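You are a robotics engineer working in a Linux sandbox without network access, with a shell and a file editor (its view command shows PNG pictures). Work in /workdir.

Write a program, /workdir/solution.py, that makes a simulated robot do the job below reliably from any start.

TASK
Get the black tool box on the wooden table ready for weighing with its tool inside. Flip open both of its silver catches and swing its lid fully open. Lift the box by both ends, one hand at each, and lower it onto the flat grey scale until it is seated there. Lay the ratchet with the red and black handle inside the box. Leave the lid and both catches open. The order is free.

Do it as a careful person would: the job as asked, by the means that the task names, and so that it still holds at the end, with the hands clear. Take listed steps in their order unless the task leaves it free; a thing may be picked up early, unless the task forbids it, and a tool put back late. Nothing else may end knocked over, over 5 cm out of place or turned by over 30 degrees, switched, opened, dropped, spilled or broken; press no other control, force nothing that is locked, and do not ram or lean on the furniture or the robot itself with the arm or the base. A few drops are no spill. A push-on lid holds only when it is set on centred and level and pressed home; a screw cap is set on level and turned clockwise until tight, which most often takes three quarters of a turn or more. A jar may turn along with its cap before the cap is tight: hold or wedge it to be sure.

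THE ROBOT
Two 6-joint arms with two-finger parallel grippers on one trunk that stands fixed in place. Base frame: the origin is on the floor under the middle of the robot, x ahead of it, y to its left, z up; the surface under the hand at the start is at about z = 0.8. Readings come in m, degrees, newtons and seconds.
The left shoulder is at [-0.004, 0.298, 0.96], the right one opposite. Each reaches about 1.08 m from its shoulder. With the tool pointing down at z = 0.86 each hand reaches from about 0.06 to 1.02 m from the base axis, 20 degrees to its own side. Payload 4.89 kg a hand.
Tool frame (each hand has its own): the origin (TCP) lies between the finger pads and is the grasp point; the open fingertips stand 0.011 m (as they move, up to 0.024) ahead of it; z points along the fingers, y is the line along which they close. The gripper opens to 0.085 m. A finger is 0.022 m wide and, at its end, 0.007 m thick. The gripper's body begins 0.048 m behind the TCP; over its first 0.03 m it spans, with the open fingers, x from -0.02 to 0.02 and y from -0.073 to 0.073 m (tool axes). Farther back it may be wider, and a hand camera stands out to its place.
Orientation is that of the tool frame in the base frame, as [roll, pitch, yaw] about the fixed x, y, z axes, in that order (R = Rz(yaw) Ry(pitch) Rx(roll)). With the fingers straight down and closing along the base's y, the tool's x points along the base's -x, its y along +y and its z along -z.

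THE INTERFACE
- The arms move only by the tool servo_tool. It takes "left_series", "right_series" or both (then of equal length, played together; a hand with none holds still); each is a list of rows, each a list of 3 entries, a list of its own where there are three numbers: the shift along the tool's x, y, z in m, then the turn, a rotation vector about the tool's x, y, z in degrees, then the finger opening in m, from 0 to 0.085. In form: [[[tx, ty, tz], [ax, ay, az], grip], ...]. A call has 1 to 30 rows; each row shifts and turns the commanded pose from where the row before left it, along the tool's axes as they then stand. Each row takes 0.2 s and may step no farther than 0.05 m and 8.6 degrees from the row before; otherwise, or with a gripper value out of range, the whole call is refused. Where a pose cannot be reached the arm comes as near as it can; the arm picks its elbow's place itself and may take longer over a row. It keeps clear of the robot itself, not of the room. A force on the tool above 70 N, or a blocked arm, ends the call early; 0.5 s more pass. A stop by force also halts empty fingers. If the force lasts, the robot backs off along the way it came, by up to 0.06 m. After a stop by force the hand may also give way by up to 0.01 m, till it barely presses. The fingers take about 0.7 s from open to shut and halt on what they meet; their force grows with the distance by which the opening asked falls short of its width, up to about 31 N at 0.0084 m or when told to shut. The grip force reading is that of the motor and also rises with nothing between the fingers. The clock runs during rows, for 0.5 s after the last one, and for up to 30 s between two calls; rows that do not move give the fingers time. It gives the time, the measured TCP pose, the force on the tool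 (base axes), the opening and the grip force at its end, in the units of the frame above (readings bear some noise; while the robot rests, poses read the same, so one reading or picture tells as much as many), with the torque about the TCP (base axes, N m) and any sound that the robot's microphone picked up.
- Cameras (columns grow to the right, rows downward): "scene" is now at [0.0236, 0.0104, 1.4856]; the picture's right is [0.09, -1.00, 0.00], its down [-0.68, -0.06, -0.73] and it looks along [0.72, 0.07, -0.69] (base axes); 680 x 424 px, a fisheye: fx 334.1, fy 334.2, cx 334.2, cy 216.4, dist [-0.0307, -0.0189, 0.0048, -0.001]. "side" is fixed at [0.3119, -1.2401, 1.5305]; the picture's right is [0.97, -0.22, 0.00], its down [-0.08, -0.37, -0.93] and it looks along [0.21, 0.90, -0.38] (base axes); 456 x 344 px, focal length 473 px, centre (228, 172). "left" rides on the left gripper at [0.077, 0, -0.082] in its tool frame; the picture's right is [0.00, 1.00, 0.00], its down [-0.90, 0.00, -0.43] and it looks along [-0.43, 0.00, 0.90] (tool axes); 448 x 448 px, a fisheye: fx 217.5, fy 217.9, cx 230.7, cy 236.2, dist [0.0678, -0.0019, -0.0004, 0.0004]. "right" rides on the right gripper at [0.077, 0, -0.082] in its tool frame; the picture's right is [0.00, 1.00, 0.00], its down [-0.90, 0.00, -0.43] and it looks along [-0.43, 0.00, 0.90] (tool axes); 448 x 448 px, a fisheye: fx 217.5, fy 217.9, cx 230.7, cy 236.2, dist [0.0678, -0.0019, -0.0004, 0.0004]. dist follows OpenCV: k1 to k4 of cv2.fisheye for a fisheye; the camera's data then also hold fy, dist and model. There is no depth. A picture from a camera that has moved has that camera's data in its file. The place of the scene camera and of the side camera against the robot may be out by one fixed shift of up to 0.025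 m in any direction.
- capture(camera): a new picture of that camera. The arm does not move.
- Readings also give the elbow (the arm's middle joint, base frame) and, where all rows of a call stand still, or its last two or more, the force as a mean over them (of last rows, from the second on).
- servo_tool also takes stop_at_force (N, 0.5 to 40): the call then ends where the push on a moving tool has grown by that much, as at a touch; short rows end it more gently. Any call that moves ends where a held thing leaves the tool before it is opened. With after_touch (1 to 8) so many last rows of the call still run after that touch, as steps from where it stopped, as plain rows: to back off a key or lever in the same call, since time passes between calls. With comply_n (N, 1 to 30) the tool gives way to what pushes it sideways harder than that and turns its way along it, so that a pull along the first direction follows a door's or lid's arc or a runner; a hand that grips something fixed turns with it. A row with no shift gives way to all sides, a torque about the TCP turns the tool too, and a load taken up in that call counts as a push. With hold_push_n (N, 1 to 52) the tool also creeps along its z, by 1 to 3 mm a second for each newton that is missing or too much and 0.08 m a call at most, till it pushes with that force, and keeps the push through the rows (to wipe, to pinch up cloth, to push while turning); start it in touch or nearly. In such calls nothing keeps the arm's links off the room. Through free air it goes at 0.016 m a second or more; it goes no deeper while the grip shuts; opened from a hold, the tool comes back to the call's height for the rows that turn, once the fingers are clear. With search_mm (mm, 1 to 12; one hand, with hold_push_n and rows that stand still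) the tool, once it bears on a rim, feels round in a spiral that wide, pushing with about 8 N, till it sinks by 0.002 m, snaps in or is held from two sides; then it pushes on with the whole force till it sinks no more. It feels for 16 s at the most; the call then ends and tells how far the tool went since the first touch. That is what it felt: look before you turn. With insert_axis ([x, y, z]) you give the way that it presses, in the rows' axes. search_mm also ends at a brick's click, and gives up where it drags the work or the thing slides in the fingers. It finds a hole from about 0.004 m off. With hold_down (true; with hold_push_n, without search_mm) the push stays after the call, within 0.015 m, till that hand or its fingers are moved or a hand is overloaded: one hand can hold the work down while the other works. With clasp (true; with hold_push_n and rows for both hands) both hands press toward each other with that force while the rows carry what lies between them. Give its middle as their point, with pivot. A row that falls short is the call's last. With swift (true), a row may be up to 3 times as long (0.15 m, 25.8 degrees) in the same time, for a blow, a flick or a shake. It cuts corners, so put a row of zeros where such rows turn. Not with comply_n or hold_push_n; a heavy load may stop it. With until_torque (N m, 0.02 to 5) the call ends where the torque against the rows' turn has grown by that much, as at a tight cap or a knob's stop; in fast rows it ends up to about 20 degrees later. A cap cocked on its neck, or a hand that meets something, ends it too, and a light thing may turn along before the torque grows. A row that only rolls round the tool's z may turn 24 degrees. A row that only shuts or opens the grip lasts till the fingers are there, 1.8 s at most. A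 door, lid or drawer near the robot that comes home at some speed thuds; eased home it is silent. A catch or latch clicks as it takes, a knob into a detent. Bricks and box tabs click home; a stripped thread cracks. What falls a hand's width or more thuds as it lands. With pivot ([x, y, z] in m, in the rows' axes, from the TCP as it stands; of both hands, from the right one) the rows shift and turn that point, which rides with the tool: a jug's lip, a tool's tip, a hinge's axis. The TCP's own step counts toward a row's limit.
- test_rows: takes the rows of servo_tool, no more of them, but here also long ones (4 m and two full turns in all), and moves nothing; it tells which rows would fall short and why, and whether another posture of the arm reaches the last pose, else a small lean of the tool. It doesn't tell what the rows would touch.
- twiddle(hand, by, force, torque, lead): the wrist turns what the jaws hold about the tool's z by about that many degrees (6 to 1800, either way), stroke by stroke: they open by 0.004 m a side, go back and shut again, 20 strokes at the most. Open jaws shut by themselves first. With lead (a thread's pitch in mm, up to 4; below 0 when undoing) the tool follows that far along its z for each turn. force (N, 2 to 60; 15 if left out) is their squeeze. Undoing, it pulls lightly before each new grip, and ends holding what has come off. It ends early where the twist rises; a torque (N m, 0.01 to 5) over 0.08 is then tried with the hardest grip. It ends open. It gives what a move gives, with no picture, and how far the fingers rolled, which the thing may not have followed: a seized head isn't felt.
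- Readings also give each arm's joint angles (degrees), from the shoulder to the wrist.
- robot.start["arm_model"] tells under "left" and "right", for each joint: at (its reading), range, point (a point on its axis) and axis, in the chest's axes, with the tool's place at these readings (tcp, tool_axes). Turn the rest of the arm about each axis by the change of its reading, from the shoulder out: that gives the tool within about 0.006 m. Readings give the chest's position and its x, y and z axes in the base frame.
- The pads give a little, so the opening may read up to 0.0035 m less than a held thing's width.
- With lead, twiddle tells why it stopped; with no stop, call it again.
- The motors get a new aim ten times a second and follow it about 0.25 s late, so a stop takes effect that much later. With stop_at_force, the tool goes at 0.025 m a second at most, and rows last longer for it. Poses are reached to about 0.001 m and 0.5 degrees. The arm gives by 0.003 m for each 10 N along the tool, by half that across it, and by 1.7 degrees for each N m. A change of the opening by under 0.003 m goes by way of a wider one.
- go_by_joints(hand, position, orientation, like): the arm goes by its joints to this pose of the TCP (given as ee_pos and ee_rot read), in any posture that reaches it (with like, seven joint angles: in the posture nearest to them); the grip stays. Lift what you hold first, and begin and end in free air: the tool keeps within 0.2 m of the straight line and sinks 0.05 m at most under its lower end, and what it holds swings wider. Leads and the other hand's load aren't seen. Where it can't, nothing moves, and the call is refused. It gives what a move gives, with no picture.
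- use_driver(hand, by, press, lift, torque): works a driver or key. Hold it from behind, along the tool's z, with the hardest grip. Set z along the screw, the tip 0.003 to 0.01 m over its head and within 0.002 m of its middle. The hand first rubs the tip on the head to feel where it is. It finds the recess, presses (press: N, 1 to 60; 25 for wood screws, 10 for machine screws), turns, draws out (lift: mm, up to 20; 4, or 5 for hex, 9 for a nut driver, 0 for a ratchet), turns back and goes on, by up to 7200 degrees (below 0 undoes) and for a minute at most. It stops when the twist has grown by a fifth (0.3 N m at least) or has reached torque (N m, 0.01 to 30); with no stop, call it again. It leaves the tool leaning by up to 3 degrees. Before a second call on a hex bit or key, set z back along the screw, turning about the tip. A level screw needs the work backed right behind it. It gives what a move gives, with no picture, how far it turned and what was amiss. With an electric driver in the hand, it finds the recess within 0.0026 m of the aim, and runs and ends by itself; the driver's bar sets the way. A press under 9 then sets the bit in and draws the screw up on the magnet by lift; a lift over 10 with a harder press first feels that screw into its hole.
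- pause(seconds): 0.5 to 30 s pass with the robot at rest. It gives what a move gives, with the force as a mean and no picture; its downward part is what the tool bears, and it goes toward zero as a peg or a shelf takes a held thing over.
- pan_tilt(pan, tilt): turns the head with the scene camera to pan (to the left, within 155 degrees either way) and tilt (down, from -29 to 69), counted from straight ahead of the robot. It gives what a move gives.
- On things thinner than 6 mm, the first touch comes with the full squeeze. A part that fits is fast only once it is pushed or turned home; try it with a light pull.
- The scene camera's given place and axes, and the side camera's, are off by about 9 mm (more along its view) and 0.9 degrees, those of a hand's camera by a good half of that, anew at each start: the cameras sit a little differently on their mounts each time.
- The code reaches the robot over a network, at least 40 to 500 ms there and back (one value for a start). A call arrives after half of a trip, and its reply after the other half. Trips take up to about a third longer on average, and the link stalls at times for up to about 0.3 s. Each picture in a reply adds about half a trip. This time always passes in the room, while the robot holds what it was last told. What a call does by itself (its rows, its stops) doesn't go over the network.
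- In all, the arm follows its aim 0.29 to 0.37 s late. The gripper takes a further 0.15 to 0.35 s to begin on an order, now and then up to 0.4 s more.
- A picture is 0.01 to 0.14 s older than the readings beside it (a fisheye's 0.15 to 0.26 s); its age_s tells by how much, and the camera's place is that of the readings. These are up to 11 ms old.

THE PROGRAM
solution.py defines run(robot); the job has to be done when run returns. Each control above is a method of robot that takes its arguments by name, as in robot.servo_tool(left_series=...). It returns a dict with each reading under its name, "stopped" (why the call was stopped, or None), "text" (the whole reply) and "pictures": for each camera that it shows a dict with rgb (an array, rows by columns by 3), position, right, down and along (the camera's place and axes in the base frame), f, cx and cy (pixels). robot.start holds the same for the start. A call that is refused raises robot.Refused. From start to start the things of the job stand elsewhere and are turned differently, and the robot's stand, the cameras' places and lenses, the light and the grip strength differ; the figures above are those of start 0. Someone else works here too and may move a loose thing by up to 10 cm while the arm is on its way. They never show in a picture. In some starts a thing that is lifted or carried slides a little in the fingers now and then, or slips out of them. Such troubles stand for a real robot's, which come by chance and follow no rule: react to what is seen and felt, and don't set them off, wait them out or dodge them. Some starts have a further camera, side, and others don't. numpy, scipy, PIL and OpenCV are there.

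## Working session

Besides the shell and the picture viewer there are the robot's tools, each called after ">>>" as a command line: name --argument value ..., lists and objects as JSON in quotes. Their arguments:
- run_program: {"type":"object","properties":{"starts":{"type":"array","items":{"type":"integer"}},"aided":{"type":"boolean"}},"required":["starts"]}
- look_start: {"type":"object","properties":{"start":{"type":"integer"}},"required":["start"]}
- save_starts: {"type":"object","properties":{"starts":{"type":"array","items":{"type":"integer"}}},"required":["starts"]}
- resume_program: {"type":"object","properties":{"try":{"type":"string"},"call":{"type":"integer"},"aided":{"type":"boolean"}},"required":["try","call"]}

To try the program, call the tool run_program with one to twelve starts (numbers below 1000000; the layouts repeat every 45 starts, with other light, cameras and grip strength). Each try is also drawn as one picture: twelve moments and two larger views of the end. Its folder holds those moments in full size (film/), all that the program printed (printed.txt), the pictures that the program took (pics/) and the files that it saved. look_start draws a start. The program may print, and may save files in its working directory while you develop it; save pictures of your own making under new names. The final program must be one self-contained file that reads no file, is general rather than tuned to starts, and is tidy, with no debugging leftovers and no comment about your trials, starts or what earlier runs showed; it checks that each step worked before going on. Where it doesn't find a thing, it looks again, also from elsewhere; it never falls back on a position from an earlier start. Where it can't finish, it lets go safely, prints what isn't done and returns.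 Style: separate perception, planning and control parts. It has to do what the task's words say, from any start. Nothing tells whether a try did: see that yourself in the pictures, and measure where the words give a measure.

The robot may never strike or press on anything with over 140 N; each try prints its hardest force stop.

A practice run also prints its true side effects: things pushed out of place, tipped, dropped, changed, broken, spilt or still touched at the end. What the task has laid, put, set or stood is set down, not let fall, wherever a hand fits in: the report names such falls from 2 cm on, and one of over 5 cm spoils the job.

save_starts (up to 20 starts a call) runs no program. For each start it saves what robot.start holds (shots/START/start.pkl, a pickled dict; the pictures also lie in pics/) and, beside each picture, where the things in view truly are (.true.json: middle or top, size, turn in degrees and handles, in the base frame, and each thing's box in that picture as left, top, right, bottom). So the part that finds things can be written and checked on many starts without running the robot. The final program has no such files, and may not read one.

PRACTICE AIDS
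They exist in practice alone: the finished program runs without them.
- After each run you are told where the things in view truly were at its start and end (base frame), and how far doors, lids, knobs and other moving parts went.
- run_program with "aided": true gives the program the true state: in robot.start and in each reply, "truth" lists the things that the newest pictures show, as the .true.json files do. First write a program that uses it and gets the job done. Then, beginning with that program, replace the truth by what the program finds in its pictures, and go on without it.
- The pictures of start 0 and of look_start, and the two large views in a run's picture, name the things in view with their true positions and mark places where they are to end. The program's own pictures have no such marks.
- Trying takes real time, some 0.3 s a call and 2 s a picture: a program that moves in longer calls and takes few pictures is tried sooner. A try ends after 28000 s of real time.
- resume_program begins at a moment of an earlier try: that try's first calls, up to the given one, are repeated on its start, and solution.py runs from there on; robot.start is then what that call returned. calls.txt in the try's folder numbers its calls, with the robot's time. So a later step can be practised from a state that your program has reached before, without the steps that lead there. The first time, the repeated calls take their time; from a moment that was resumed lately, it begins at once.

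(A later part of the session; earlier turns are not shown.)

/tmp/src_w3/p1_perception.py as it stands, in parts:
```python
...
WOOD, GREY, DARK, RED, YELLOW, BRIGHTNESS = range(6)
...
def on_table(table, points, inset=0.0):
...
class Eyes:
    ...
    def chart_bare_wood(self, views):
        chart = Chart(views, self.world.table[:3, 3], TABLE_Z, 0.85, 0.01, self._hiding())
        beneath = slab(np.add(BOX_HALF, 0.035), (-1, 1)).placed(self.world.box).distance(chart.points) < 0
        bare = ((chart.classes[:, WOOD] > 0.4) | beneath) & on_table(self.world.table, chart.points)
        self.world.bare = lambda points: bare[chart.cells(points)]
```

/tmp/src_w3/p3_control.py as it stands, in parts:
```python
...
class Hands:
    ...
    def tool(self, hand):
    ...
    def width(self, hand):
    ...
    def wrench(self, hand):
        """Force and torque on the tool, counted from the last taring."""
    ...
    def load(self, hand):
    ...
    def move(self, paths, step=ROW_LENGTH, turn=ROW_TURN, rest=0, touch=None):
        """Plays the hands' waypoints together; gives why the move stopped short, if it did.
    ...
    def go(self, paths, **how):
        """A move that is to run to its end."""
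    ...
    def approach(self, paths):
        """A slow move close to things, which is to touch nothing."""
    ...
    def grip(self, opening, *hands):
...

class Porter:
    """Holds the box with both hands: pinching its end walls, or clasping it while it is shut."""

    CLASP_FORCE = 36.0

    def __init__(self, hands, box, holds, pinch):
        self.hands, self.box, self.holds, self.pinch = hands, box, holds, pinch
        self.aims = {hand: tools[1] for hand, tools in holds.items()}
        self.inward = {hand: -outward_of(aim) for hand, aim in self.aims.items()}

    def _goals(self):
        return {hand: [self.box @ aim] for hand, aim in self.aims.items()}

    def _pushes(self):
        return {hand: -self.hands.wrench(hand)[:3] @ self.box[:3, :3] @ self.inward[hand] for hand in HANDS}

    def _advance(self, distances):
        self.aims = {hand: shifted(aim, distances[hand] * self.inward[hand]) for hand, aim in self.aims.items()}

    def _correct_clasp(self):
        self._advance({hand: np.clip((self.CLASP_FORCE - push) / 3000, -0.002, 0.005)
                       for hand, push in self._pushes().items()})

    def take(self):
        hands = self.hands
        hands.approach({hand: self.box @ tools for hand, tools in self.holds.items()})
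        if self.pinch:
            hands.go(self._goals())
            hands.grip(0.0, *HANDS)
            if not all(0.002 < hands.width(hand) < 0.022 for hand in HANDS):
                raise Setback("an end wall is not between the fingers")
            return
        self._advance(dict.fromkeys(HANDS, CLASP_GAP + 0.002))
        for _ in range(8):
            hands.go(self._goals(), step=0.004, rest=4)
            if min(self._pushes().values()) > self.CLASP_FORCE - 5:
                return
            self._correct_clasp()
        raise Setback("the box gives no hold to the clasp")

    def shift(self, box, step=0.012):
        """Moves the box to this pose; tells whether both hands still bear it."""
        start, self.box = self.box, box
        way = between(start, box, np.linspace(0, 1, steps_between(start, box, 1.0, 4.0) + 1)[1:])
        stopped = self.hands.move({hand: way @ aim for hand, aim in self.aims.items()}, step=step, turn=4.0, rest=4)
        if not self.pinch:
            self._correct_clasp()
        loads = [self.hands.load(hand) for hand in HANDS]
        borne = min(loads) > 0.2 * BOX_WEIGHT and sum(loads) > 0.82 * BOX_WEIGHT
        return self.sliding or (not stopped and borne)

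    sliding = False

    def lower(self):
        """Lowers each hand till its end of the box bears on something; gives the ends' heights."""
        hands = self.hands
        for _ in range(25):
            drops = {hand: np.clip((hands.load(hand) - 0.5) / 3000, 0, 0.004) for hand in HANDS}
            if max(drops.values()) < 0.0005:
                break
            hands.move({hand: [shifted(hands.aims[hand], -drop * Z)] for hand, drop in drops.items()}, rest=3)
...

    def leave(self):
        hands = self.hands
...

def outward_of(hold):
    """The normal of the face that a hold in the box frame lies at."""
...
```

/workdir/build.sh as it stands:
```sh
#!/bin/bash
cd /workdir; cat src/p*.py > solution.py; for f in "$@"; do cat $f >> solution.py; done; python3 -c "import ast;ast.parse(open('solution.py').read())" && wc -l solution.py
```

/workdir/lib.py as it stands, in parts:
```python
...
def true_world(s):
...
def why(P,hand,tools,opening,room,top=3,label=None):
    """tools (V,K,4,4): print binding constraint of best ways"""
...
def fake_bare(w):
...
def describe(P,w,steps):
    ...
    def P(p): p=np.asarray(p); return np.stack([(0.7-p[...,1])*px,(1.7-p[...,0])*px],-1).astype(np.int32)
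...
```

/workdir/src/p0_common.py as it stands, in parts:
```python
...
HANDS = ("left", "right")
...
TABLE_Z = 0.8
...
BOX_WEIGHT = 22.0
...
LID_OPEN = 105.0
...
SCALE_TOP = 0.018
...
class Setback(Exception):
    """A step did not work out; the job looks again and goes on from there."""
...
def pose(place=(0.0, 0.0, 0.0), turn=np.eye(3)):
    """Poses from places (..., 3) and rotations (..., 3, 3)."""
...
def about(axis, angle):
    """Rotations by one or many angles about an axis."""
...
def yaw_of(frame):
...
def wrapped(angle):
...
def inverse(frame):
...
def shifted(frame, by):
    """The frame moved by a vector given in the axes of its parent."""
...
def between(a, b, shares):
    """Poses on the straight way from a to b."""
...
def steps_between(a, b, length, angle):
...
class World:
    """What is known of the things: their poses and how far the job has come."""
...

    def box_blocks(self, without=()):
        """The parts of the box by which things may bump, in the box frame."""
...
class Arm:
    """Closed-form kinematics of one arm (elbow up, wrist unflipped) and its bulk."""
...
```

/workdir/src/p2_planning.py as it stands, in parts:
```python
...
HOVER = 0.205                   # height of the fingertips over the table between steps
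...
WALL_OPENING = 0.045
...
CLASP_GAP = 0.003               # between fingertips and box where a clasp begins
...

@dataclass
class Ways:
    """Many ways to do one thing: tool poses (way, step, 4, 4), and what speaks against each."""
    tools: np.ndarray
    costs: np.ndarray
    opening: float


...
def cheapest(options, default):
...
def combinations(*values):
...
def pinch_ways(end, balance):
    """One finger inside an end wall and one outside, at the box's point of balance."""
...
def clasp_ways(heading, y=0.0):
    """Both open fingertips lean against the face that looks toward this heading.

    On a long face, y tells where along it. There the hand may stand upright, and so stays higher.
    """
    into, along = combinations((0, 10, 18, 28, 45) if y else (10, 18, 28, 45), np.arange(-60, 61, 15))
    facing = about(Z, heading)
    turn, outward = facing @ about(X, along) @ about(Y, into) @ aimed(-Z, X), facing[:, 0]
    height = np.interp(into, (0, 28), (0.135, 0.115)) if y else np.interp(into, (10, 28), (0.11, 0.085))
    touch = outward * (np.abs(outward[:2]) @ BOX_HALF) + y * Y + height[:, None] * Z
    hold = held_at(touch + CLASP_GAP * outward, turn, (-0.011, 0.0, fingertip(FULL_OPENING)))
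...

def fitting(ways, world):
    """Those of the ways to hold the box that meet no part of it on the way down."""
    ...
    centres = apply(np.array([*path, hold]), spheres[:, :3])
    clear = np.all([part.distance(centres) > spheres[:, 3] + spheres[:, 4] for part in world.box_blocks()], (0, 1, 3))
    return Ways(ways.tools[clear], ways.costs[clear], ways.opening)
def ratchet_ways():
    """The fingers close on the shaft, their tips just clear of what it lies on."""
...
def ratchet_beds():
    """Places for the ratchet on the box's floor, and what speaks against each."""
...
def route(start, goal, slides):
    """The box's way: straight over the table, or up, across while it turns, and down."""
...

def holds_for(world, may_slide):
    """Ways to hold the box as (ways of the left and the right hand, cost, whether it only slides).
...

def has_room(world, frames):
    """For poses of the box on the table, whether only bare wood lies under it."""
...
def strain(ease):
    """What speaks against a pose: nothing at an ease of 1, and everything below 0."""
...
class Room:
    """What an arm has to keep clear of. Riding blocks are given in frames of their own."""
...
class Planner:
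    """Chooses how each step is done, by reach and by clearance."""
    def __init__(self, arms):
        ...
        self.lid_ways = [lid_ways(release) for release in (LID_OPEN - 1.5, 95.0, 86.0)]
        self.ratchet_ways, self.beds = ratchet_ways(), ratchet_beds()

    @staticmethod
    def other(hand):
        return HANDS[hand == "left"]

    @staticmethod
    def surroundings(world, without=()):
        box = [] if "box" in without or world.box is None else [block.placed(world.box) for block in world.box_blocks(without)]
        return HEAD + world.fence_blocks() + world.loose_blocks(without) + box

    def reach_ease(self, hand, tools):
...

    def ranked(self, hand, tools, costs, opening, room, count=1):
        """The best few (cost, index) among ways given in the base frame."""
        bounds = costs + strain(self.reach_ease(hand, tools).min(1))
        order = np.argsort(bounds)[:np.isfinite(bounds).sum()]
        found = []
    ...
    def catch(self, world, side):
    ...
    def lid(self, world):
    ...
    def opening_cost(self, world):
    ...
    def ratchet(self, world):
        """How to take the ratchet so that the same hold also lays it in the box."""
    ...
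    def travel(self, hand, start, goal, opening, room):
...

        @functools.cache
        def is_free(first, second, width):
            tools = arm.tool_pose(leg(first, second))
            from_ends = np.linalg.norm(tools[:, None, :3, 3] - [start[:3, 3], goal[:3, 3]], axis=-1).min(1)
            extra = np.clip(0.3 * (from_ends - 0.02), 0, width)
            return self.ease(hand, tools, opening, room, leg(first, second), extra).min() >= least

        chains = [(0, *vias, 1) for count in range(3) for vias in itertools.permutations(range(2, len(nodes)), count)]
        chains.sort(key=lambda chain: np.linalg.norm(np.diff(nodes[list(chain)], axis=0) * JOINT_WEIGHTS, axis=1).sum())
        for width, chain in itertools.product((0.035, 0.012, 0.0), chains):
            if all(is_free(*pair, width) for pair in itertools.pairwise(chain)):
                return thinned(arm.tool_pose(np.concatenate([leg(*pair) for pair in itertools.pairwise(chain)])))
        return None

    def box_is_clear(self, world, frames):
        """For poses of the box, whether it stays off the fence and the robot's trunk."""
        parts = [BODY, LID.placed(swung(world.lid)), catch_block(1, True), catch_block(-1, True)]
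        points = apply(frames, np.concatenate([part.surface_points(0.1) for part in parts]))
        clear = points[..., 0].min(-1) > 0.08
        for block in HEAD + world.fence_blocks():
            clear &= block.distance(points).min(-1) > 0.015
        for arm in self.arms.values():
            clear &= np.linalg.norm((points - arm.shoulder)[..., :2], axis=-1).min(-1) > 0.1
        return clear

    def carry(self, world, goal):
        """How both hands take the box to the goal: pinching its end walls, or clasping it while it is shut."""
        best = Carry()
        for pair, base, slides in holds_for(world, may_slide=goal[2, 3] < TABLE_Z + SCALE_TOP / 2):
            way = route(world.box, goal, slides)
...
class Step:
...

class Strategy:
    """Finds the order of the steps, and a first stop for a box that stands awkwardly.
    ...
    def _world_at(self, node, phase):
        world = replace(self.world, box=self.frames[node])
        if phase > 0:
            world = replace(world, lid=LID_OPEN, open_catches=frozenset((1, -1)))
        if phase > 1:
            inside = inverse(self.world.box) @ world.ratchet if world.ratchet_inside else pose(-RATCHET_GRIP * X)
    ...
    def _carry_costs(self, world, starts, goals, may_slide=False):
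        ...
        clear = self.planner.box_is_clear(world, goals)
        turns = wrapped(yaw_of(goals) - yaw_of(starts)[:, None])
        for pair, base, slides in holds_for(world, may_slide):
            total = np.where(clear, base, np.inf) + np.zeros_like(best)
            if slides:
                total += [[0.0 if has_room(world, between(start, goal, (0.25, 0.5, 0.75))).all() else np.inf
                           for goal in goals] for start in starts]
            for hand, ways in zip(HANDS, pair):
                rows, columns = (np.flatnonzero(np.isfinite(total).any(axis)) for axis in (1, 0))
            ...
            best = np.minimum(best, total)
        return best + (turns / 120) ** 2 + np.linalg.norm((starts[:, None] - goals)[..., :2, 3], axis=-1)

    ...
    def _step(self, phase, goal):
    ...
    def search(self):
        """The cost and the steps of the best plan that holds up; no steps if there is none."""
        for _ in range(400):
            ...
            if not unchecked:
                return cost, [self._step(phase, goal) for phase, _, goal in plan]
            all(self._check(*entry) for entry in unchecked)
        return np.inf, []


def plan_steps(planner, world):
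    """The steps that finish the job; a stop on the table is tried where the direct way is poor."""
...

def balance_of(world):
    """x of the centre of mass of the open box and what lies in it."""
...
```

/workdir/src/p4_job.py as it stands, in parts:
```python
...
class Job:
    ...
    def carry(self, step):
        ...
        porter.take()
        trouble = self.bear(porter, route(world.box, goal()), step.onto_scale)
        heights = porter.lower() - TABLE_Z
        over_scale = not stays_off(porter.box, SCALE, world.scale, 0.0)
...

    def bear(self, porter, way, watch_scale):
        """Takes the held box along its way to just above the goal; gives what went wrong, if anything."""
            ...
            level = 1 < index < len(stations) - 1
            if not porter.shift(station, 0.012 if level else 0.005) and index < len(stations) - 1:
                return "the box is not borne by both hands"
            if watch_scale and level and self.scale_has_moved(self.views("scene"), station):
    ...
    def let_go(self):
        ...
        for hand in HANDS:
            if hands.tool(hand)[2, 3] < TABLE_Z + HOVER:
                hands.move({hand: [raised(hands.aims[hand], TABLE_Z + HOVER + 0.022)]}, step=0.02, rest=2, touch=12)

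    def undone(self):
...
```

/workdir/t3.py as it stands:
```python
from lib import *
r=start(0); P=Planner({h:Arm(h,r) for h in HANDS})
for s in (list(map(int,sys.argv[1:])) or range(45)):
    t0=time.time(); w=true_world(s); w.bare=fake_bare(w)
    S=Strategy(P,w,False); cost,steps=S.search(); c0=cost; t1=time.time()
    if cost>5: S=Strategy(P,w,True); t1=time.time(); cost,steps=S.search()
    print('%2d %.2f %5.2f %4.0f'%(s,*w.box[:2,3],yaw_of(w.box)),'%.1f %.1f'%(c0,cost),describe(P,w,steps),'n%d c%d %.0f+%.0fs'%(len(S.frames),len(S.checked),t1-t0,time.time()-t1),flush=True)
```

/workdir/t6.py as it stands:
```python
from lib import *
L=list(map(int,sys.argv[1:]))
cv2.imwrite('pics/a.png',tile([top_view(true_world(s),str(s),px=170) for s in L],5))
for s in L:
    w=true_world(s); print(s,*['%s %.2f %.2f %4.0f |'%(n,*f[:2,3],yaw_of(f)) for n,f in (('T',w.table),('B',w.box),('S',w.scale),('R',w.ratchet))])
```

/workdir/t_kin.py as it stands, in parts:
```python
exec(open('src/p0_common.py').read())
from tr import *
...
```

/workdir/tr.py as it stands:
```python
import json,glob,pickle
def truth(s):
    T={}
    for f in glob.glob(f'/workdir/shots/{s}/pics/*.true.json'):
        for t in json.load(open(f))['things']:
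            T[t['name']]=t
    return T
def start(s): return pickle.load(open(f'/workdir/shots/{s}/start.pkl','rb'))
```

```bash
cd /workdir; python3 - <<'E'
p='src/p2_planning.py'; s=open(p).read()
def rep(a,b):
    global s
    assert s.count(a)==1,(s.count(a),a); s=s.replace(a,b)
a=s.index('def holds_for'); b=s.index('def has_room')
s=s[:a]+'''@functools.cache
def hold_kinds(lid, open_catches, balance):
    if lid:
        kinds = [([pinch_ways(end, balance) for end in (1, -1)], 1.0, False)]
    else:
        kinds = [([clasp_ways(90), clasp_ways(270)], 1.6, False)]
        kinds += [([clasp_ways(0, y), clasp_ways(180, y)], 2.5, True) for y in (0.124, -0.124)]
    parts = World(lid=lid, open_catches=open_catches).box_blocks()
    return [([fitting(ways, parts) for ways in pair][::order], cost, slides)
            for pair, cost, slides in kinds for order in (1, -1)]


def holds_for(world, may_slide):
    """Ways to hold the box as (ways of the left and the right hand, cost, whether it only slides).

    It is lifted by its two ends alone. Clasped across one end, it is just slid on the table.
    """
    kinds = hold_kinds(world.lid, world.open_catches, round(balance_of(world), 3))
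    return [kind for kind in kinds if not kind[2] or may_slide and is_on_table(world.box)]


def is_on_table(box):
    return box[2, 3] < TABLE_Z + SCALE_TOP / 2


'''+s[b:]
rep("def fitting(ways, world):","def fitting(ways, parts):")
rep("for part in world.box_blocks()], (0, 1, 3))","for part in parts], (0, 1, 3))")
rep("may_slide=goal[2, 3] < TABLE_Z + SCALE_TOP / 2","may_slide=is_on_table(goal)")
rep('''        turns = wrapped(yaw_of(goals) - yaw_of(starts)[:, None])
        for pair, base, slides in holds_for(world, may_slide):
            total = np.where(clear, base, np.inf) + np.zeros_like(best)
            if slides:
                total += [[0.0 if has_room(world, between(start, goal, (0.25, 0.5, 0.75))).all() else np.inf
                           for goal in goals] for start in starts]
''','''        turns = wrapped(yaw_of(goals) - yaw_of(starts)[:, None])
        shifts = (goals - starts[:, None])[..., :3, 3] * (1, 1, 0)
        swept = clear & np.all([has_room(world, shifted(starts[:, None] @ pose(turn=about(Z, share * turns)), share * shifts))
                                for share in (0.25, 0.5, 0.75)], 0) if may_slide else None
        for pair, base, slides in holds_for(world, may_slide):
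            total = np.where(swept if slides else clear, base, np.inf) + np.zeros_like(best)
''')
rep("return best + (turns / 120) ** 2 + np.linalg.norm((starts[:, None] - goals)[..., :2, 3], axis=-1)","return best + (turns / 120) ** 2 + np.linalg.norm(shifts, axis=-1)")
rep('''        world = replace(self.world, box=self.frames[node])
        if phase > 0:
            world = replace(world, lid=LID_OPEN, open_catches=frozenset((1, -1)))
''','''        world = replace(self.world, box=self.frames[node])
        if phase > 0:
            world = world.opened()
''')
a=s.index('def plan_steps'); b=s.index('def balance_of')
s=s[:a]+'''def steps_in_place(planner, world):
    """What can be done with the box standing where it is, and whether that is all but the carry."""
    steps = [] if world.lid else [Step("open")]
    if steps and not np.isfinite(planner.opening_cost(world)):
        return [], False
    if world.ratchet_inside:
        return steps, True
    reached = planner.ratchet(world.opened()).hand is not None
    return steps + [Step("ratchet")] * reached, reached


def plan_steps(planner, world):
    """The steps that finish the job, or else those that can be done at least.

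    A stop on the table is tried where the direct way is poor.
    """
    in_place, complete = steps_in_place(planner, world)
    if complete and world.on_scale:
        return in_place
    plans = [Strategy(planner, world, with_stops=False).search()]
    if plans[0][0] > 5:
        plans.append(Strategy(planner, world, with_stops=True).search())
    return min(plans, key=lambda plan: plan[0])[1] or in_place


'''+s[b:]
# poses at which something went wrong are avoided
rep('''        self.ratchet_ways, self.beds = ratchet_ways(), ratchet_beds()
''','''        self.ratchet_ways, self.beds = ratchet_ways(), ratchet_beds()
        self.mishaps = []
''')
rep('''        bounds = costs + strain(self.reach_ease(hand, tools).min(1))
''','''        bounds = costs + strain(self.reach_ease(hand, tools).min(1)) + self.doubts(hand, tools)
''')
rep('''    def ranked(self''','''    def doubts(self, hand, tools):
        """What speaks against ways that pass a pose at which this hand has failed before."""
        misses = [inverse(tool) @ tools for own, tool in self.mishaps if own == hand]
        return sum(0.5 * ((np.linalg.norm(miss[..., :3, 3], axis=-1) < 0.07)
                          & (np.trace(miss, axis1=-2, axis2=-1) > 3.98)).any(1) for miss in misses)

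    def ranked(self''')
open(p,'w').write(s)

p='src/p0_common.py'; s=open(p).read()
rep('''    def box_blocks(self, without=()):''','''    def opened(self):
        return replace(self, lid=LID_OPEN, open_catches=frozenset((1, -1)))

    def box_blocks(self, without=()):''')
open(p,'w').write(s)

p='src/p1_perception.py'; s=open(p).read()
rep('''        bare = ((chart.classes[:, WOOD] > 0.4) | beneath) & on_table(self.world.table, chart.points)
''','''        earlier = False if self.world.bare is None else self.world.bare(chart.points)
        wood = np.where(chart.seen, chart.classes[:, WOOD] > 0.4, earlier)
        bare = (wood | beneath) & on_table(self.world.table, chart.points)
''')
open(p,'w').write(s)

p='src/p3_control.py'; s=open(p).read()
a=s.index('class Porter'); b=s.index('def outward_of')
s=s[:a]+'''class Porter:
    """Holds the box with both hands: pinching its end walls, or clasping it while it is shut."""

    CLASP_FORCE = 36.0

    def __init__(self, hands, box, holds, pinch):
        self.hands, self.box, self.holds, self.pinch = hands, box, holds, pinch
        self.aims = {hand: tools[-1] for hand, tools in holds.items()}
        self.inward = {hand: -outward_of(aim) for hand, aim in self.aims.items()}

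    def _goals(self):
        return {hand: [self.box @ aim] for hand, aim in self.aims.items()}

    def _pushes(self):
        return {hand: -self.hands.wrench(hand)[:3] @ self.box[:3, :3] @ self.inward[hand] for hand in HANDS}

    def _advance(self, distances):
        self.aims = {hand: shifted(aim, distances[hand] * self.inward[hand]) for hand, aim in self.aims.items()}

    def _correct_clasp(self):
        self._advance({hand: np.clip((self.CLASP_FORCE - push) / 3000, -0.002, 0.005)
                       for hand, push in self._pushes().items()})

    def take(self):
        hands = self.hands
        hands.approach({hand: self.box @ tools[:2] for hand, tools in self.holds.items()})
        if self.pinch:
            hands.go(self._goals())
            hands.grip(0.0, *HANDS)
            if not all(0.002 < hands.width(hand) < 0.022 for hand in HANDS):
                raise Setback("an end wall is not between the fingers")
            return
        self._advance(dict.fromkeys(HANDS, CLASP_GAP + 0.002))
        for _ in range(8):
            hands.go(self._goals(), step=0.004, rest=4)
            if min(self._pushes().values()) > self.CLASP_FORCE - 5:
                return
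            self._correct_clasp()
        raise Setback("the box gives no hold to the clasp")

    def shift(self, box, step=0.012):
        """Moves the box to this pose; tells whether the move ran to its end."""
        start, self.box = self.box, box
        way = between(start, box, np.linspace(0, 1, steps_between(start, box, 1.0, 4.0) + 1)[1:])
        stopped = self.hands.move({hand: way @ aim for hand, aim in self.aims.items()}, step=step, turn=4.0, rest=4)
        if not self.pinch:
            self._correct_clasp()
        return not stopped

    def bears(self):
        loads = [self.hands.load(hand) for hand in HANDS]
        return min(loads) > 0.2 * BOX_WEIGHT and sum(loads) > 0.82 * BOX_WEIGHT

    def clasps(self):
        """Whether both hands press on the box, and nothing but the table's friction against it."""
        resistance = sum(self.hands.wrench(hand)[:2] for hand in HANDS)
        return min(self._pushes().values()) > 0.3 * self.CLASP_FORCE and np.linalg.norm(resistance) < 1.4 * BOX_WEIGHT

    def lower(self):
        """Lowers each hand till its end of the box bears on something; gives the ends' heights."""
        hands = self.hands
        for _ in range(25):
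            drops = {hand: np.clip((hands.load(hand) - 0.5) / 3000, 0, 0.004) for hand in HANDS}
            if max(drops.values()) < 0.0005:
                break
            hands.move({hand: [shifted(hands.aims[hand], -drop * Z)] for hand, drop in drops.items()}, rest=3)
        return np.array([hands.tool(hand)[2, 3] - aim[2, 3] for hand, aim in self.aims.items()])

    def leave(self):
        hands = self.hands
        if self.pinch:
            hands.grip(WALL_OPENING, *HANDS)
        boxes = {hand: hands.aims[hand] @ inverse(self.aims[hand]) for hand in HANDS}
        hands.move({hand: [boxes[hand] @ self.holds[hand][1]] for hand in HANDS}, step=0.005)
        hands.go({hand: [boxes[hand] @ self.holds[hand][0]] for hand in HANDS}, step=0.02, rest=3)


'''+s[b:]
open(p,'w').write(s)

p='src/p4_job.py'; s=open(p).read()
rep('''        trouble = self.bear(porter, route(world.box, goal()), step.onto_scale)
''','''        way = route(world.box, goal(), plan.slides)
        trouble = self.slide(porter, way) if plan.slides else self.bear(porter, way, step.onto_scale)
''')
rep('''    def bear(self''','''    @staticmethod
    def slide(porter, way):
        """Slides the held box along its way; gives what went wrong, if anything."""
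        for station in way[1:]:
            if not (porter.shift(station, 0.008) and porter.clasps()):
                return "the box does not slide freely"
        return None

    def bear(self''')
rep('''            if not porter.shift(station, 0.012 if level else 0.005) and index < len(stations) - 1:
''','''            borne = porter.shift(station, 0.012 if level else 0.005) and porter.bears()
            if not borne and index < len(stations) - 1:
''')
rep('''            if hands.tool(hand)[2, 3] < TABLE_Z + HOVER:
''','''            if hands.tool(hand)[2, 3] < TABLE_Z + HOVER:
                self.planner.mishaps.append((hand, hands.tool(hand)))
''')
open(p,'w').write(s)
E
timeout 570 python3 t3.py $(seq 0 22) > o1.txt & 
cd /workdir; timeout 570 python3 t3.py $(seq 23 44) > o2.txt; wait; cat o1.txt o2.txt
```

```text
 0 0.88  0.01  151 8.8 5.9 SLIDE[3.3 L-28,0R25,-42→0.61,-0.10,75] open[0.0 0.0 0.3@103] rat[0.0] pinch[1.0 L-10,0R0,0→S 0.58,0.17,-24] n525 c110 6+12s
 1 0.75  0.27   59 inf 5.8 SLIDE[3.8 L0,0R18,-0→0.66,0.00,60] open[0.0 0.0 0.3@103] rat[0.0] pinch[1.2 L10,0R10,0→S 0.38,0.21,82] n851 c166 12+14s
 2 0.68  0.31  144 5.8 5.0 SLIDE[2.6 L-28,0R29,-13→0.66,0.15,60] open[0.0 0.0 0.3@103] rat[0.0] pinch[1.3 L0,0R30,0→S 0.32,0.09,65] n779 c26 7+4s
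 3 0.83  0.15   32 3.6 3.6 open[0.0 0.0 1.1@103] rat[0.0] pinch[2.3 L-10,-10R40,0→S 0.46,0.09,90] n63 c5 1+0s
 4 0.90  0.06   33 4.7 4.7 open[0.0 0.1 2.2@95] pinch[1.8 L0,0R50,0→S 0.52,0.19,50] rat[0.0] n63 c5 1+0s
 5 0.74 -0.01 -102 9.5 5.4 SLIDE[2.5 L18,-0R-28,0→0.46,-0.10,-45] open[0.0 0.0 0.3@103] rat[0.5] pinch[1.1 L0,0R-10,0→S 0.38,0.20,-59] n1078 c128 11+14s
 6 0.63  0.21   -4 1.7 1.7 open[0.0 0.0 0.3@103] rat[0.0] pinch[1.0 L0,0R0,0→S 0.34,0.17,-28] n63 c3 0+0s
 7 0.79  0.12    6 inf 8.1 clasp[1.7 L15,-18R0,28→0.36,-0.15,0] open[0.0 0.4 0.7@103] rat[0.3] pinch[4.4 L0,10R-20,20→S 0.48,0.43,-71] n490 c90 4+10s
 8 0.93 -0.17   85 inf 13.0 SLIDE[2.8 L-21,-28R18,-0→0.81,-0.05,30] open[0.0 0.0 1.2@103] rat[0.2] pinch[6.9 L30,-20R30,20→S 0.96,0.18,-9] n111 c62 1+2s
 9 0.89  0.16 -162 7.4 5.1 clasp[1.9 L0,18R-30,-18→0.36,0.15,180] open[0.0 0.0 0.3@103] rat[0.4] pinch[1.5 L20,0R20,0→S 0.61,0.13,-142] n203 c20 7+3s
10 0.66  0.14 -177 7.0 6.4 clasp[3.3 L-15,10R-0,-28→0.61,-0.05,120] open[0.0 0.0 0.3@103] rat[0.0] pinch[2.2 L10,10R0,0→S 0.32,0.07,168] n1477 c360 13+54s
11 0.81  0.24  -90 inf 6.9 SLIDE[3.2 L0,0R-21,28→0.81,0.05,-30] open[0.0 0.0 1.2@103] rat[0.2] pinch[1.4 L30,0R0,0→S 0.42,0.19,-1] n263 c36 3+6s
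12 0.67 -0.18   -6 1.9 1.9 open[0.0 0.0 0.3@103] rat[0.2] pinch[1.0 L0,0R0,0→S 0.35,-0.18,-10] n63 c3 1+0s
13 0.82  0.10 -153 7.6 5.3 SLIDE[3.4 L0,0R-28,0→0.71,0.20,-60] open[0.0 0.0 0.4@103] rat[0.0] pinch[1.0 L10,0R0,0→S 0.41,0.03,-42] n969 c118 11+17s
14 0.94  0.16   19 7.0 4.9 clasp[2.6 L-0,-28R60,28→0.71,0.10,0] open[0.0 0.0 0.4@103] rat[0.0] pinch[1.4 L0,0R0,10→S 0.67,0.46,-47] n251 c70 2+10s
15 0.95  0.30  177 7.8 6.0 clasp[2.2 L-30,28R-30,-28→0.41,0.10,150] open[0.0 0.0 0.8@103] rat[0.2] pinch[1.2 L20,0R0,0→S 0.63,0.37,178] n161 c26 10+7s
16 0.86 -0.00   -2 4.2 4.2 open[0.0 0.0 2.4@86] rat[0.4] pinch[1.1 L10,0R10,0→S 0.59,-0.10,12] n63 c3 1+1s
17 0.92 -0.11   76 inf 6.8 SLIDE[2.8 L-21,-28R18,-0→0.81,-0.05,30] open[0.0 0.0 1.2@103] rat[0.2] pinch[2.2 L20,10R20,10→S 0.91,0.20,-14] n111 c16 1+2s
18 0.76 -0.17  164 inf inf  n243 c0 1+0s
19 0.91  0.25   -2 inf inf  n63 c8 1+0s
20 0.86  0.12   -5 3.4 3.4 open[0.0 0.0 1.7@95] rat[0.2] pinch[1.3 L10,0R20,0→S 0.51,0.23,32] n63 c3 1+0s
21 0.84  0.09 -170 5.5 5.5 clasp[1.8 L-15,18R-15,-28→S 0.57,0.02,115] open[0.0 0.0 0.3@103] rat[0.0] n228 c16 3+2s
22 0.89 -0.05   12 4.3 4.3 open[0.0 0.0 2.4@86] pinch[1.3 L10,0R20,0→S 0.60,0.08,49] rat[0.0] n63 c5 1+1s
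23 0.69  0.04   85 3.0 3.0 open[0.0 0.1 0.8@103] rat[0.0] pinch[1.8 L-10,0R30,-10→S 0.33,0.10,81] n63 c3 1+0s
24 0.86  0.19   -5 3.2 3.2 open[0.0 0.0 1.5@95] rat[0.0] pinch[1.6 L10,10R20,0→S 0.48,0.27,7] n63 c4 1+0s
25 0.90  0.30   95 inf 5.3 SLIDE[2.9 L0,0R29,-13→0.71,0.05,60] open[0.0 0.0 0.4@103] rat[0.0] pinch[1.3 L0,0R30,0→S 0.48,0.26,80] n589 c20 4+2s
26 0.89  0.16   18 5.5 4.6 clasp[2.3 L30,-18R30,18→0.71,-0.05,30] open[0.0 0.0 0.9@103] rat[0.0] pinch[1.0 L0,0R10,0→S 0.55,0.24,44] n259 c66 3+9s
27 0.85  0.07 -154 inf 7.8 clasp[1.9 L0,18R-30,-18→0.56,0.00,-150] open[0.0 0.0 0.5@103] pinch[2.8 L30,0R40,0→S 0.51,0.33,100] rat[0.5] n846 c161 7+16s
28 0.90  0.29  -29 4.1 4.1 open[0.1 0.0 1.5@95] rat[0.0] pinch[2.3 L30,10R20,10→S 0.50,0.24,-51] n63 c5 1+0s
29 0.72 -0.12  -68 4.1 4.1 open[0.0 0.0 0.3@103] pinch[2.3 L40,0R0,0→S 0.30,0.03,-31] rat[0.8] n63 c13 1+0s
30 0.84  0.25   29 9.0 6.6 SLIDE[4.4 L0,0R49,21→0.66,0.25,30] open[0.0 0.0 0.3@103] pinch[1.4 L10,0R20,0→S 0.48,0.07,-5] rat[0.4] n229 c62 3+3s
31 0.68  0.17    0 2.0 2.0 open[0.0 0.0 0.4@103] rat[0.0] pinch[1.0 L0,0R0,0→S 0.42,0.07,-52] n63 c3 1+0s
32 0.87  0.04  -18 3.8 3.8 open[0.0 0.0 1.7@95] pinch[1.2 L20,0R0,0→S 0.51,0.11,48] rat[0.0] n63 c5 1+1s
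33 0.81  0.05  161 5.5 5.5 clasp[1.8 L-15,18R-0,-18→S 0.38,0.08,113] open[0.0 0.0 0.3@103] rat[0.0] n638 c60 5+8s
34 0.74  0.18   21 2.3 2.3 open[0.0 0.0 0.4@103] pinch[1.3 L10,0R20,0→S 0.41,0.25,12] rat[0.4] n63 c11 1+0s
35 0.84 -0.08    2 3.2 3.2 open[0.0 0.0 1.7@95] rat[0.1] pinch[1.0 L10,0R0,0→S 0.55,0.02,44] n63 c3 1+1s
36 0.76 -0.97  -97 inf inf  n63 c0 1+0s
37 0.81  0.09   86 inf 4.9 SLIDE[2.5 L-28,0R18,-0→0.71,-0.15,75] open[0.0 0.0 0.4@103] rat[0.0] pinch[1.5 L-10,0R20,0→S 0.46,0.17,96] n523 c16 4+2s
38 0.70  0.15  158 5.2 5.3 SLIDE[3.0 L-18,0R0,0→0.66,0.20,30] open[0.0 0.0 0.3@103] rat[0.4] pinch[1.0 L0,0R10,0→S 0.34,-0.02,26] n1388 c170 10+26s
39 0.76  0.13   13 2.5 2.5 open[0.0 0.0 0.8@103] pinch[1.0 L0,0R10,0→S 0.45,-0.04,32] rat[0.0] n63 c5 1+1s
40 0.73 -0.07   27 2.4 2.4 open[0.0 0.0 0.8@103] rat[0.0] pinch[1.0 L0,0R0,0→S 0.38,0.09,60] n63 c3 1+1s
41 0.71  0.07  114 8.1 5.1 SLIDE[2.5 L-28,0R18,-0→0.61,-0.05,45] open[0.0 0.0 0.4@103] rat[0.0] pinch[1.0 L0,0R0,0→S 0.29,0.13,-6] n1156 c71 18+7s
42 0.91  0.28  -18 5.1 5.1 open[0.0 0.0 1.7@95] rat[0.4] pinch[1.9 L30,0R40,0→S 0.56,0.20,-46] n199 c33 3+3s
43 0.91  0.30   21 inf 8.1 clasp[5.3 L30,-10R60,28→0.76,0.20,-30] open[0.0 0.0 0.4@103] rat[0.0] pinch[1.4 L0,10R0,0→S 0.57,0.43,-52] n411 c16 4+2s
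44 0.90  0.23  144 inf 9.4 SLIDE[3.8 L-28,0R33,-55→0.86,0.10,150] clasp[2.1 L-30,18R-0,-28→S 0.56,-0.01,118] open[0.0 0.0 0.3@103] rat[0.0] n291 c102 2+6s
```

```bash
cd /workdir; python3 t6.py 19 43 7 30 10; python3 - <<'E'
from lib import *
r=start(0); P=Planner({h:Arm(h,r) for h in HANDS})
for s in (19,43):
    w=true_world(s); w.bare=fake_bare(w)
    room=Room(P.surroundings(w,['box','ratchet']),w.box_blocks(),w.box)
    for h,hd in (('left',90),('right',270)):
        W=clasp_ways(hd); into,along=combinations((10,18,28,45),np.arange(-60,61,15))
        why(P,h,w.box@W.tools[:,[0,1]],W.opening,room,5,list(zip(into,along)))
    print(P.lid(replace(w,open_catches=frozenset((1,-1)))).cost)
E
```

```text
19 T 0.90 0.05    0 | B 0.91 0.25   -2 | S 0.56 0.39 -129 | R 0.76 -0.20  -98 |
43 T 0.90 0.10    0 | B 0.91 0.30   21 | S 0.57 0.42    8 | R 0.49 -0.21   79 |
7 T 0.85 0.05    0 | B 0.79 0.12    6 | S 0.48 0.41    4 | R 0.55 0.09  125 |
30 T 0.85 0.05    0 | B 0.84 0.25   29 | S 0.49 0.07   33 | R 0.81 -0.16 -149 |
10 T 0.85 0.05    0 | B 0.66 0.14 -177 | S 0.31 0.07 -140 | R 0.35 -0.17  137 |
    left 4 (np.float64(10.0), np.float64(0.0)) reach -1.1@0 ease -3.5@0 -3.5 blk2 sph15 [ -16.   66.    0.   63.   81. -109.]
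    left 3 (np.float64(10.0), np.float64(-15.0)) reach 2.7@0 ease -3.5@0 -3.5 blk2 sph15 [ -18.   45.   45.  100.   76. -110.]
    left 2 (np.float64(10.0), np.float64(-30.0)) reach 6.0@0 ease -3.6@0 -3.6 blk2 sph15 [ -19.   37.   65.  127.   70. -110.]
    left 1 (np.float64(10.0), np.float64(-45.0)) reach 5.9@0 ease -3.7@0 -3.7 blk2 sph15 [ -21.   34.   78.  152.   64. -108.]
    left 0 (np.float64(10.0), np.float64(-60.0)) reach 5.1@0 ease -4.0@0 -4.0 blk2 sph15 [ -22.   36.   86.  178.   59. -104.]
    right 33 (np.float64(45.0), np.float64(30.0)) reach 4.0@0 ease 4.8@1 4.8 floor sph52 [ 10.  49.  55. 143.  52. -77.]
    right 34 (np.float64(45.0), np.float64(45.0)) reach 4.4@0 ease 3.0@1 3.0 floor sph17 [ 10.  49.  62. 163.  54. -79.]
    right 24 (np.float64(28.0), np.float64(30.0)) reach 3.7@0 ease 2.9@1 2.9 ride1 sph47 [ 14.  48.  52. 135.  71. -75.]
    right 25 (np.float64(28.0), np.float64(45.0)) reach 5.5@0 ease 2.8@1 2.8 ride1 sph47 [ 15.  46.  63. 158.  75. -77.]
    right 32 (np.float64(45.0), np.float64(15.0)) reach 2.4@0 ease 4.9@1 4.9 floor sph52 [  9.  53.  43. 121.  49. -75.]
1.6513876472392013
    left 2 (np.float64(10.0), np.float64(-30.0)) reach 8.3@0 ease 0.2@0 0.2 blk2 sph15 [-20.  24.  87. 141.  80. -89.]
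    left 1 (np.float64(10.0), np.float64(-45.0)) reach 8.3@0 ease -0.0@0 -0.0 blk3 sph15 [-20.  23.  98. 166.  80. -90.]
    left 3 (np.float64(10.0), np.float64(-15.0)) reach 7.5@0 ease -0.7@0 -0.7 blk2 sph15 [-20.  28.  73. 116.  80. -89.]
    left 11 (np.float64(18.0), np.float64(-30.0)) reach 6.9@0 ease -1.1@0 -1.1 blk2 sph15 [-24.  24.  88. 141.  71. -92.]
    left 9 (np.float64(18.0), np.float64(-60.0)) reach 6.7@0 ease -1.4@0 -1.4 blk3 sph15 [-24.  26. 105. 190.  69. -92.]
    right 26 (np.float64(28.0), np.float64(60.0)) reach 0.3@0 ease 2.1@1 2.1 floor sph17 [ 13.  71.  21. 150.  55. -95.]
    right 17 (np.float64(18.0), np.float64(60.0)) reach 0.9@0 ease 0.1@1 0.1 ride1 sph50 [ 15.  67.  29. 155.  67. -93.]
    right 7 (np.float64(10.0), np.float64(45.0)) reach -1.1@0 ease 0.7@1 0.7 ride1 sph47 [ 18.  76.   0. 121.  78. -92.]
    right 25 (np.float64(28.0), np.float64(45.0)) reach -1.1@0 ease 2.8@1 2.8 ride1 sph47 [ 13.  77.   0. 119.  57. -97.]
    right 16 (np.float64(18.0), np.float64(45.0)) reach -1.1@0 ease 1.0@1 1.0 ride1 sph50 [ 16.  77.   0. 120.  68. -94.]
1.6513876472393105
```

```bash
cd /workdir; python3 - <<'E'
p='src/p2_planning.py'; s=open(p).read()
def rep(a,b):
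    global s
    assert s.count(a)==1,(s.count(a),a); s=s.replace(a,b)
rep('''    A stop on the table is tried where the direct way is poor.
''','''    Where the direct way is poor, a stop on the table is tried: first for the shut box, then for the open one.
''')
rep('''    plans = [Strategy(planner, world, with_stops=False).search()]
    if plans[0][0] > 5:
        plans.append(Strategy(planner, world, with_stops=True).search())
    return min(plans, key=lambda plan: plan[0])[1] or in_place
''','''    plan = Strategy(planner, world, with_stops=False).search()
    if plan.cost > 5.6:
        plan = cheapest([plan, Strategy(planner, world, with_stops=True).search()], None)
    if plan.cost > 7 and in_place and not world.lid:
        rest = Strategy(planner, world.opened(), with_stops=True).search()
        plan = cheapest([plan, Plan(planner.opening_cost(world) + rest.cost, [Step("open"), *rest.steps])], None)
    return list(plan.steps) or in_place
''')
rep('''class Strategy:''','''@dataclass
class Plan:
    cost: float = np.inf
    steps: list = ()


class Strategy:''')
rep('''        """The cost and the steps of the best plan that holds up; no steps if there is none."""''','''        """The best plan that holds up; one without steps if there is none."""''')
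rep("return cost, [self._step(phase, goal) for phase, _, goal in plan]","return Plan(cost, [self._step(phase, goal) for phase, _, goal in plan])")
rep("        return np.inf, []\n","        return Plan()\n")
rep("2.5, True) for y","6.0, True) for y")
rep('''    into, along = combinations((0, 10, 18, 28, 45) if y else (10, 18, 28, 45), np.arange(-60, 61, 15))''','''    into, along = combinations((0, 10, 18, 28, 45), np.arange(-60, 61, 15))''')
rep('''    On a long face, y tells where along it. There the hand may stand upright, and so stays higher.
''','''    On a long face, y tells where along it; there the hand stays higher, over the catch.
''')
rep('''    height = np.interp(into, (0, 28), (0.135, 0.115)) if y else np.interp(into, (10, 28), (0.11, 0.085))
''','''    height = np.interp(into, (0, 10, 28), (0.135, 0.128, 0.115) if y else (0.135, 0.11, 0.095))
''')
open(p,'w').write(s)
open('t3.py','w').write('''from lib import *
r=start(0); P=Planner({h:Arm(h,r) for h in HANDS})
_s=Strategy.search; log=[]
def search(self):
    p=_s(self); log.append('%.1f(n%d c%d)'%(p.cost,len(self.frames),len(self.checked))); return p
Strategy.search=search
for s in (list(map(int,sys.argv[1:])) or range(45)):
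    t0=time.time(); w=true_world(s); w.bare=fake_bare(w); log.clear()
    steps=plan_steps(P,w)
    print('%2d %.2f %5.2f %4.0f'%(s,*w.box[:2,3],yaw_of(w.box)),describe(P,w,steps),*log,'%.0fs'%(time.time()-t0),flush=True)
''')
E
timeout 570 python3 t3.py 0 1 2 5 7 8 9 10 11 13 14 15 > o1.txt & 
cd /workdir; timeout 570 python3 t3.py 17 18 19 21 25 26 27 30 33 36 37 38 41 42 43 44 > o2.txt; wait; cat o1.txt o2.txt
```

```text
 0 0.88  0.01  151 clasp[3.0 L-30,18R-0,-28→0.36,-0.05,180] open[0.0 0.0 0.3@103] pinch[1.6 L30,0R30,0→S 0.58,0.17,156] rat[0.0] 8.8(n63 c28) 5.9(n528 c72) 19s
 1 0.75  0.27   59 SLIDE[7.3 L0,0R18,-0→0.66,0.00,60] open[0.0 0.0 0.3@103] rat[0.0] pinch[1.2 L10,0R10,0→S 0.38,0.21,82] inf(n63 c123) 9.3(n851 c241) inf(n434 c733) 78s
 2 0.68  0.31  144 open[0.0 0.0 1.9@103] pinch[2.3 L10,10R0,0→S 0.32,0.08,170] rat[0.0] 5.8(n63 c14) 5.8(n814 c88) 24s
 5 0.74 -0.01 -102 open[0.4 0.0 1.1@103] pinch[4.5 L50,20R-10,10→0.61,0.05,-30] rat[0.4] pinch[1.1 L0,0R-10,0→S 0.38,0.20,-59] 9.5(n63 c60) 8.9(n1078 c162) 6.4(n849 c135) 44s
 7 0.79  0.12    6 open[0.0 0.0 0.9@103] pinch[1.0 L0,0R10,0→0.76,0.05,0] rat[0.0] pinch[4.7 L0,10R-20,20→S 0.48,0.43,-71] inf(n63 c5) 8.1(n501 c103) 5.9(n490 c61) 19s
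 8 0.93 -0.17   85 SLIDE[6.3 L-21,-28R18,-0→0.81,-0.05,30] open[0.0 0.0 1.2@103] rat[0.2] pinch[6.9 L30,-20R30,20→S 0.96,0.18,-9] inf(n63 c0) 16.5(n111 c62) inf(n63 c0) 4s
 9 0.89  0.16 -162 clasp[1.9 L0,18R-30,-18→0.36,0.15,180] open[0.0 0.0 0.3@103] rat[0.4] pinch[1.5 L20,0R20,0→S 0.61,0.13,-142] 7.4(n63 c27) 5.1(n205 c20) 12s
10 0.66  0.14 -177 clasp[2.5 L0,0R-0,-28→0.61,-0.05,120] open[0.0 0.0 0.3@103] rat[0.0] pinch[2.2 L10,10R0,0→S 0.32,0.07,168] 7.0(n63 c6) 5.6(n1486 c173) 43s
11 0.81  0.24  -90 SLIDE[6.7 L0,0R-21,28→0.81,0.05,-30] open[0.0 0.0 1.2@103] rat[0.2] pinch[1.4 L30,0R0,0→S 0.42,0.19,-1] inf(n63 c5) 10.4(n263 c36) 9s
13 0.82  0.10 -153 clasp[1.9 L0,28R-30,-28→0.61,0.10,-150] open[0.1 0.0 0.8@103] pinch[1.7 L30,0R30,0→S 0.40,0.03,116] rat[0.0] 7.6(n63 c30) 6.7(n982 c218) 40s
14 0.94  0.16   19 clasp[2.6 L-0,-28R60,28→0.71,0.10,0] open[0.0 0.0 0.4@103] rat[0.0] pinch[1.4 L0,0R0,10→S 0.67,0.46,-47] 7.0(n63 c12) 4.9(n254 c70) 14s
15 0.95  0.30  177 clasp[2.2 L-30,28R-30,-28→0.41,0.10,150] open[0.0 0.0 0.8@103] rat[0.2] pinch[1.2 L20,0R0,0→S 0.63,0.37,178] 7.8(n63 c22) 6.0(n161 c26) 16s
17 0.92 -0.11   76 SLIDE[6.3 L-21,-28R18,-0→0.81,-0.05,30] open[0.0 0.0 1.2@103] rat[0.2] pinch[2.2 L20,10R20,10→S 0.91,0.20,-14] inf(n63 c0) 10.3(n111 c16) inf(n63 c0) 6s
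18 0.76 -0.17  164  inf(n63 c0) inf(n249 c0) 2s
19 0.91  0.25   -2 open[0.0 0.0 1.7@95] pinch[2.3 L20,10R50,0→0.41,0.10,0] rat[0.0] pinch[1.4 L-10,0R-10,0→S 0.56,0.40,-61] inf(n63 c8) inf(n63 c8) 5.6(n516 c44) 9s
21 0.84  0.09 -170 clasp[1.8 L-15,18R-15,-28→S 0.57,0.02,115] open[0.0 0.0 0.3@103] rat[0.0] 5.5(n63 c10) 2s
25 0.90  0.30   95 SLIDE[6.4 L0,0R29,-13→0.71,0.05,60] open[0.0 0.0 0.4@103] rat[0.0] pinch[1.3 L0,0R30,0→S 0.48,0.26,80] inf(n63 c0) 8.8(n589 c20) 7s
26 0.89  0.16   18 clasp[2.8 L0,0R30,18→S 0.54,0.24,29] open[0.0 0.0 0.3@103] rat[0.0] 5.6(n63 c23) 2s
27 0.85  0.07 -154 clasp[1.9 L0,18R-30,-18→0.56,0.00,-150] open[0.0 0.0 0.5@103] pinch[2.8 L30,0R40,0→S 0.51,0.33,100] rat[0.5] inf(n63 c20) 7.8(n854 c147) 29s
30 0.84  0.25   29 clasp[4.4 L30,-10R45,28→0.71,0.20,15] open[0.0 0.0 0.4@103] pinch[1.0 L0,0R10,0→S 0.48,0.07,-12] rat[0.4] 6.8(n63 c23) 6.6(n239 c72) 9s
33 0.81  0.05  161 clasp[1.8 L-15,18R-0,-18→S 0.38,0.08,113] open[0.0 0.0 0.3@103] rat[0.0] 5.5(n63 c9) 2s
36 0.76 -0.97  -97 open[0.4 0.0 1.6@103] rat[0.2] inf(n63 c0) inf(n63 c0) inf(n63 c0) 2s
37 0.81  0.09   86 SLIDE[6.0 L-28,0R18,-0→0.71,-0.15,75] open[0.0 0.0 0.4@103] rat[0.0] pinch[1.5 L-10,0R20,0→S 0.46,0.17,96] inf(n63 c0) 8.4(n523 c16) inf(n63 c0) 10s
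38 0.70  0.15  158 open[0.1 0.6 2.4@103] rat[0.1] pinch[1.4 L20,0R20,0→S 0.34,-0.02,-162] 5.2(n63 c4) 2s
41 0.71  0.07  114 clasp[3.9 L-45,10R15,-18→0.46,-0.10,135] open[0.0 0.0 0.3@103] rat[0.0] pinch[1.2 L20,0R0,0→S 0.31,0.13,174] 8.1(n63 c45) 7.0(n1164 c225) inf(n555 c810) 86s
42 0.91  0.28  -18 open[0.0 0.0 1.7@95] rat[0.4] pinch[1.9 L30,0R40,0→S 0.56,0.20,-46] 5.1(n63 c33) 3s
43 0.91  0.30   21 clasp[5.2 L30,-10R60,28→0.71,0.10,15] open[0.0 0.0 0.4@103] rat[0.0] pinch[1.4 L0,10R0,0→S 0.57,0.43,-52] inf(n63 c15) 7.5(n425 c138) inf(n63 c0) 21s
44 0.90  0.23  144 SLIDE[7.3 L-28,0R33,-55→0.86,0.10,150] clasp[2.1 L-30,18R-0,-28→S 0.56,-0.01,118] open[0.0 0.0 0.3@103] rat[0.0] inf(n63 c0) 12.9(n291 c102) 8s
```

```bash
cd /workdir; sed -i 's/for _n in (\x27survey\x27, \x27open_box\x27/for _n in (\x27survey\x27, \x27open_box\x27/' dev.py; ./build.sh dev.py; grep -n "sliding" solution.py | head
```

```text
2211 solution.py
```

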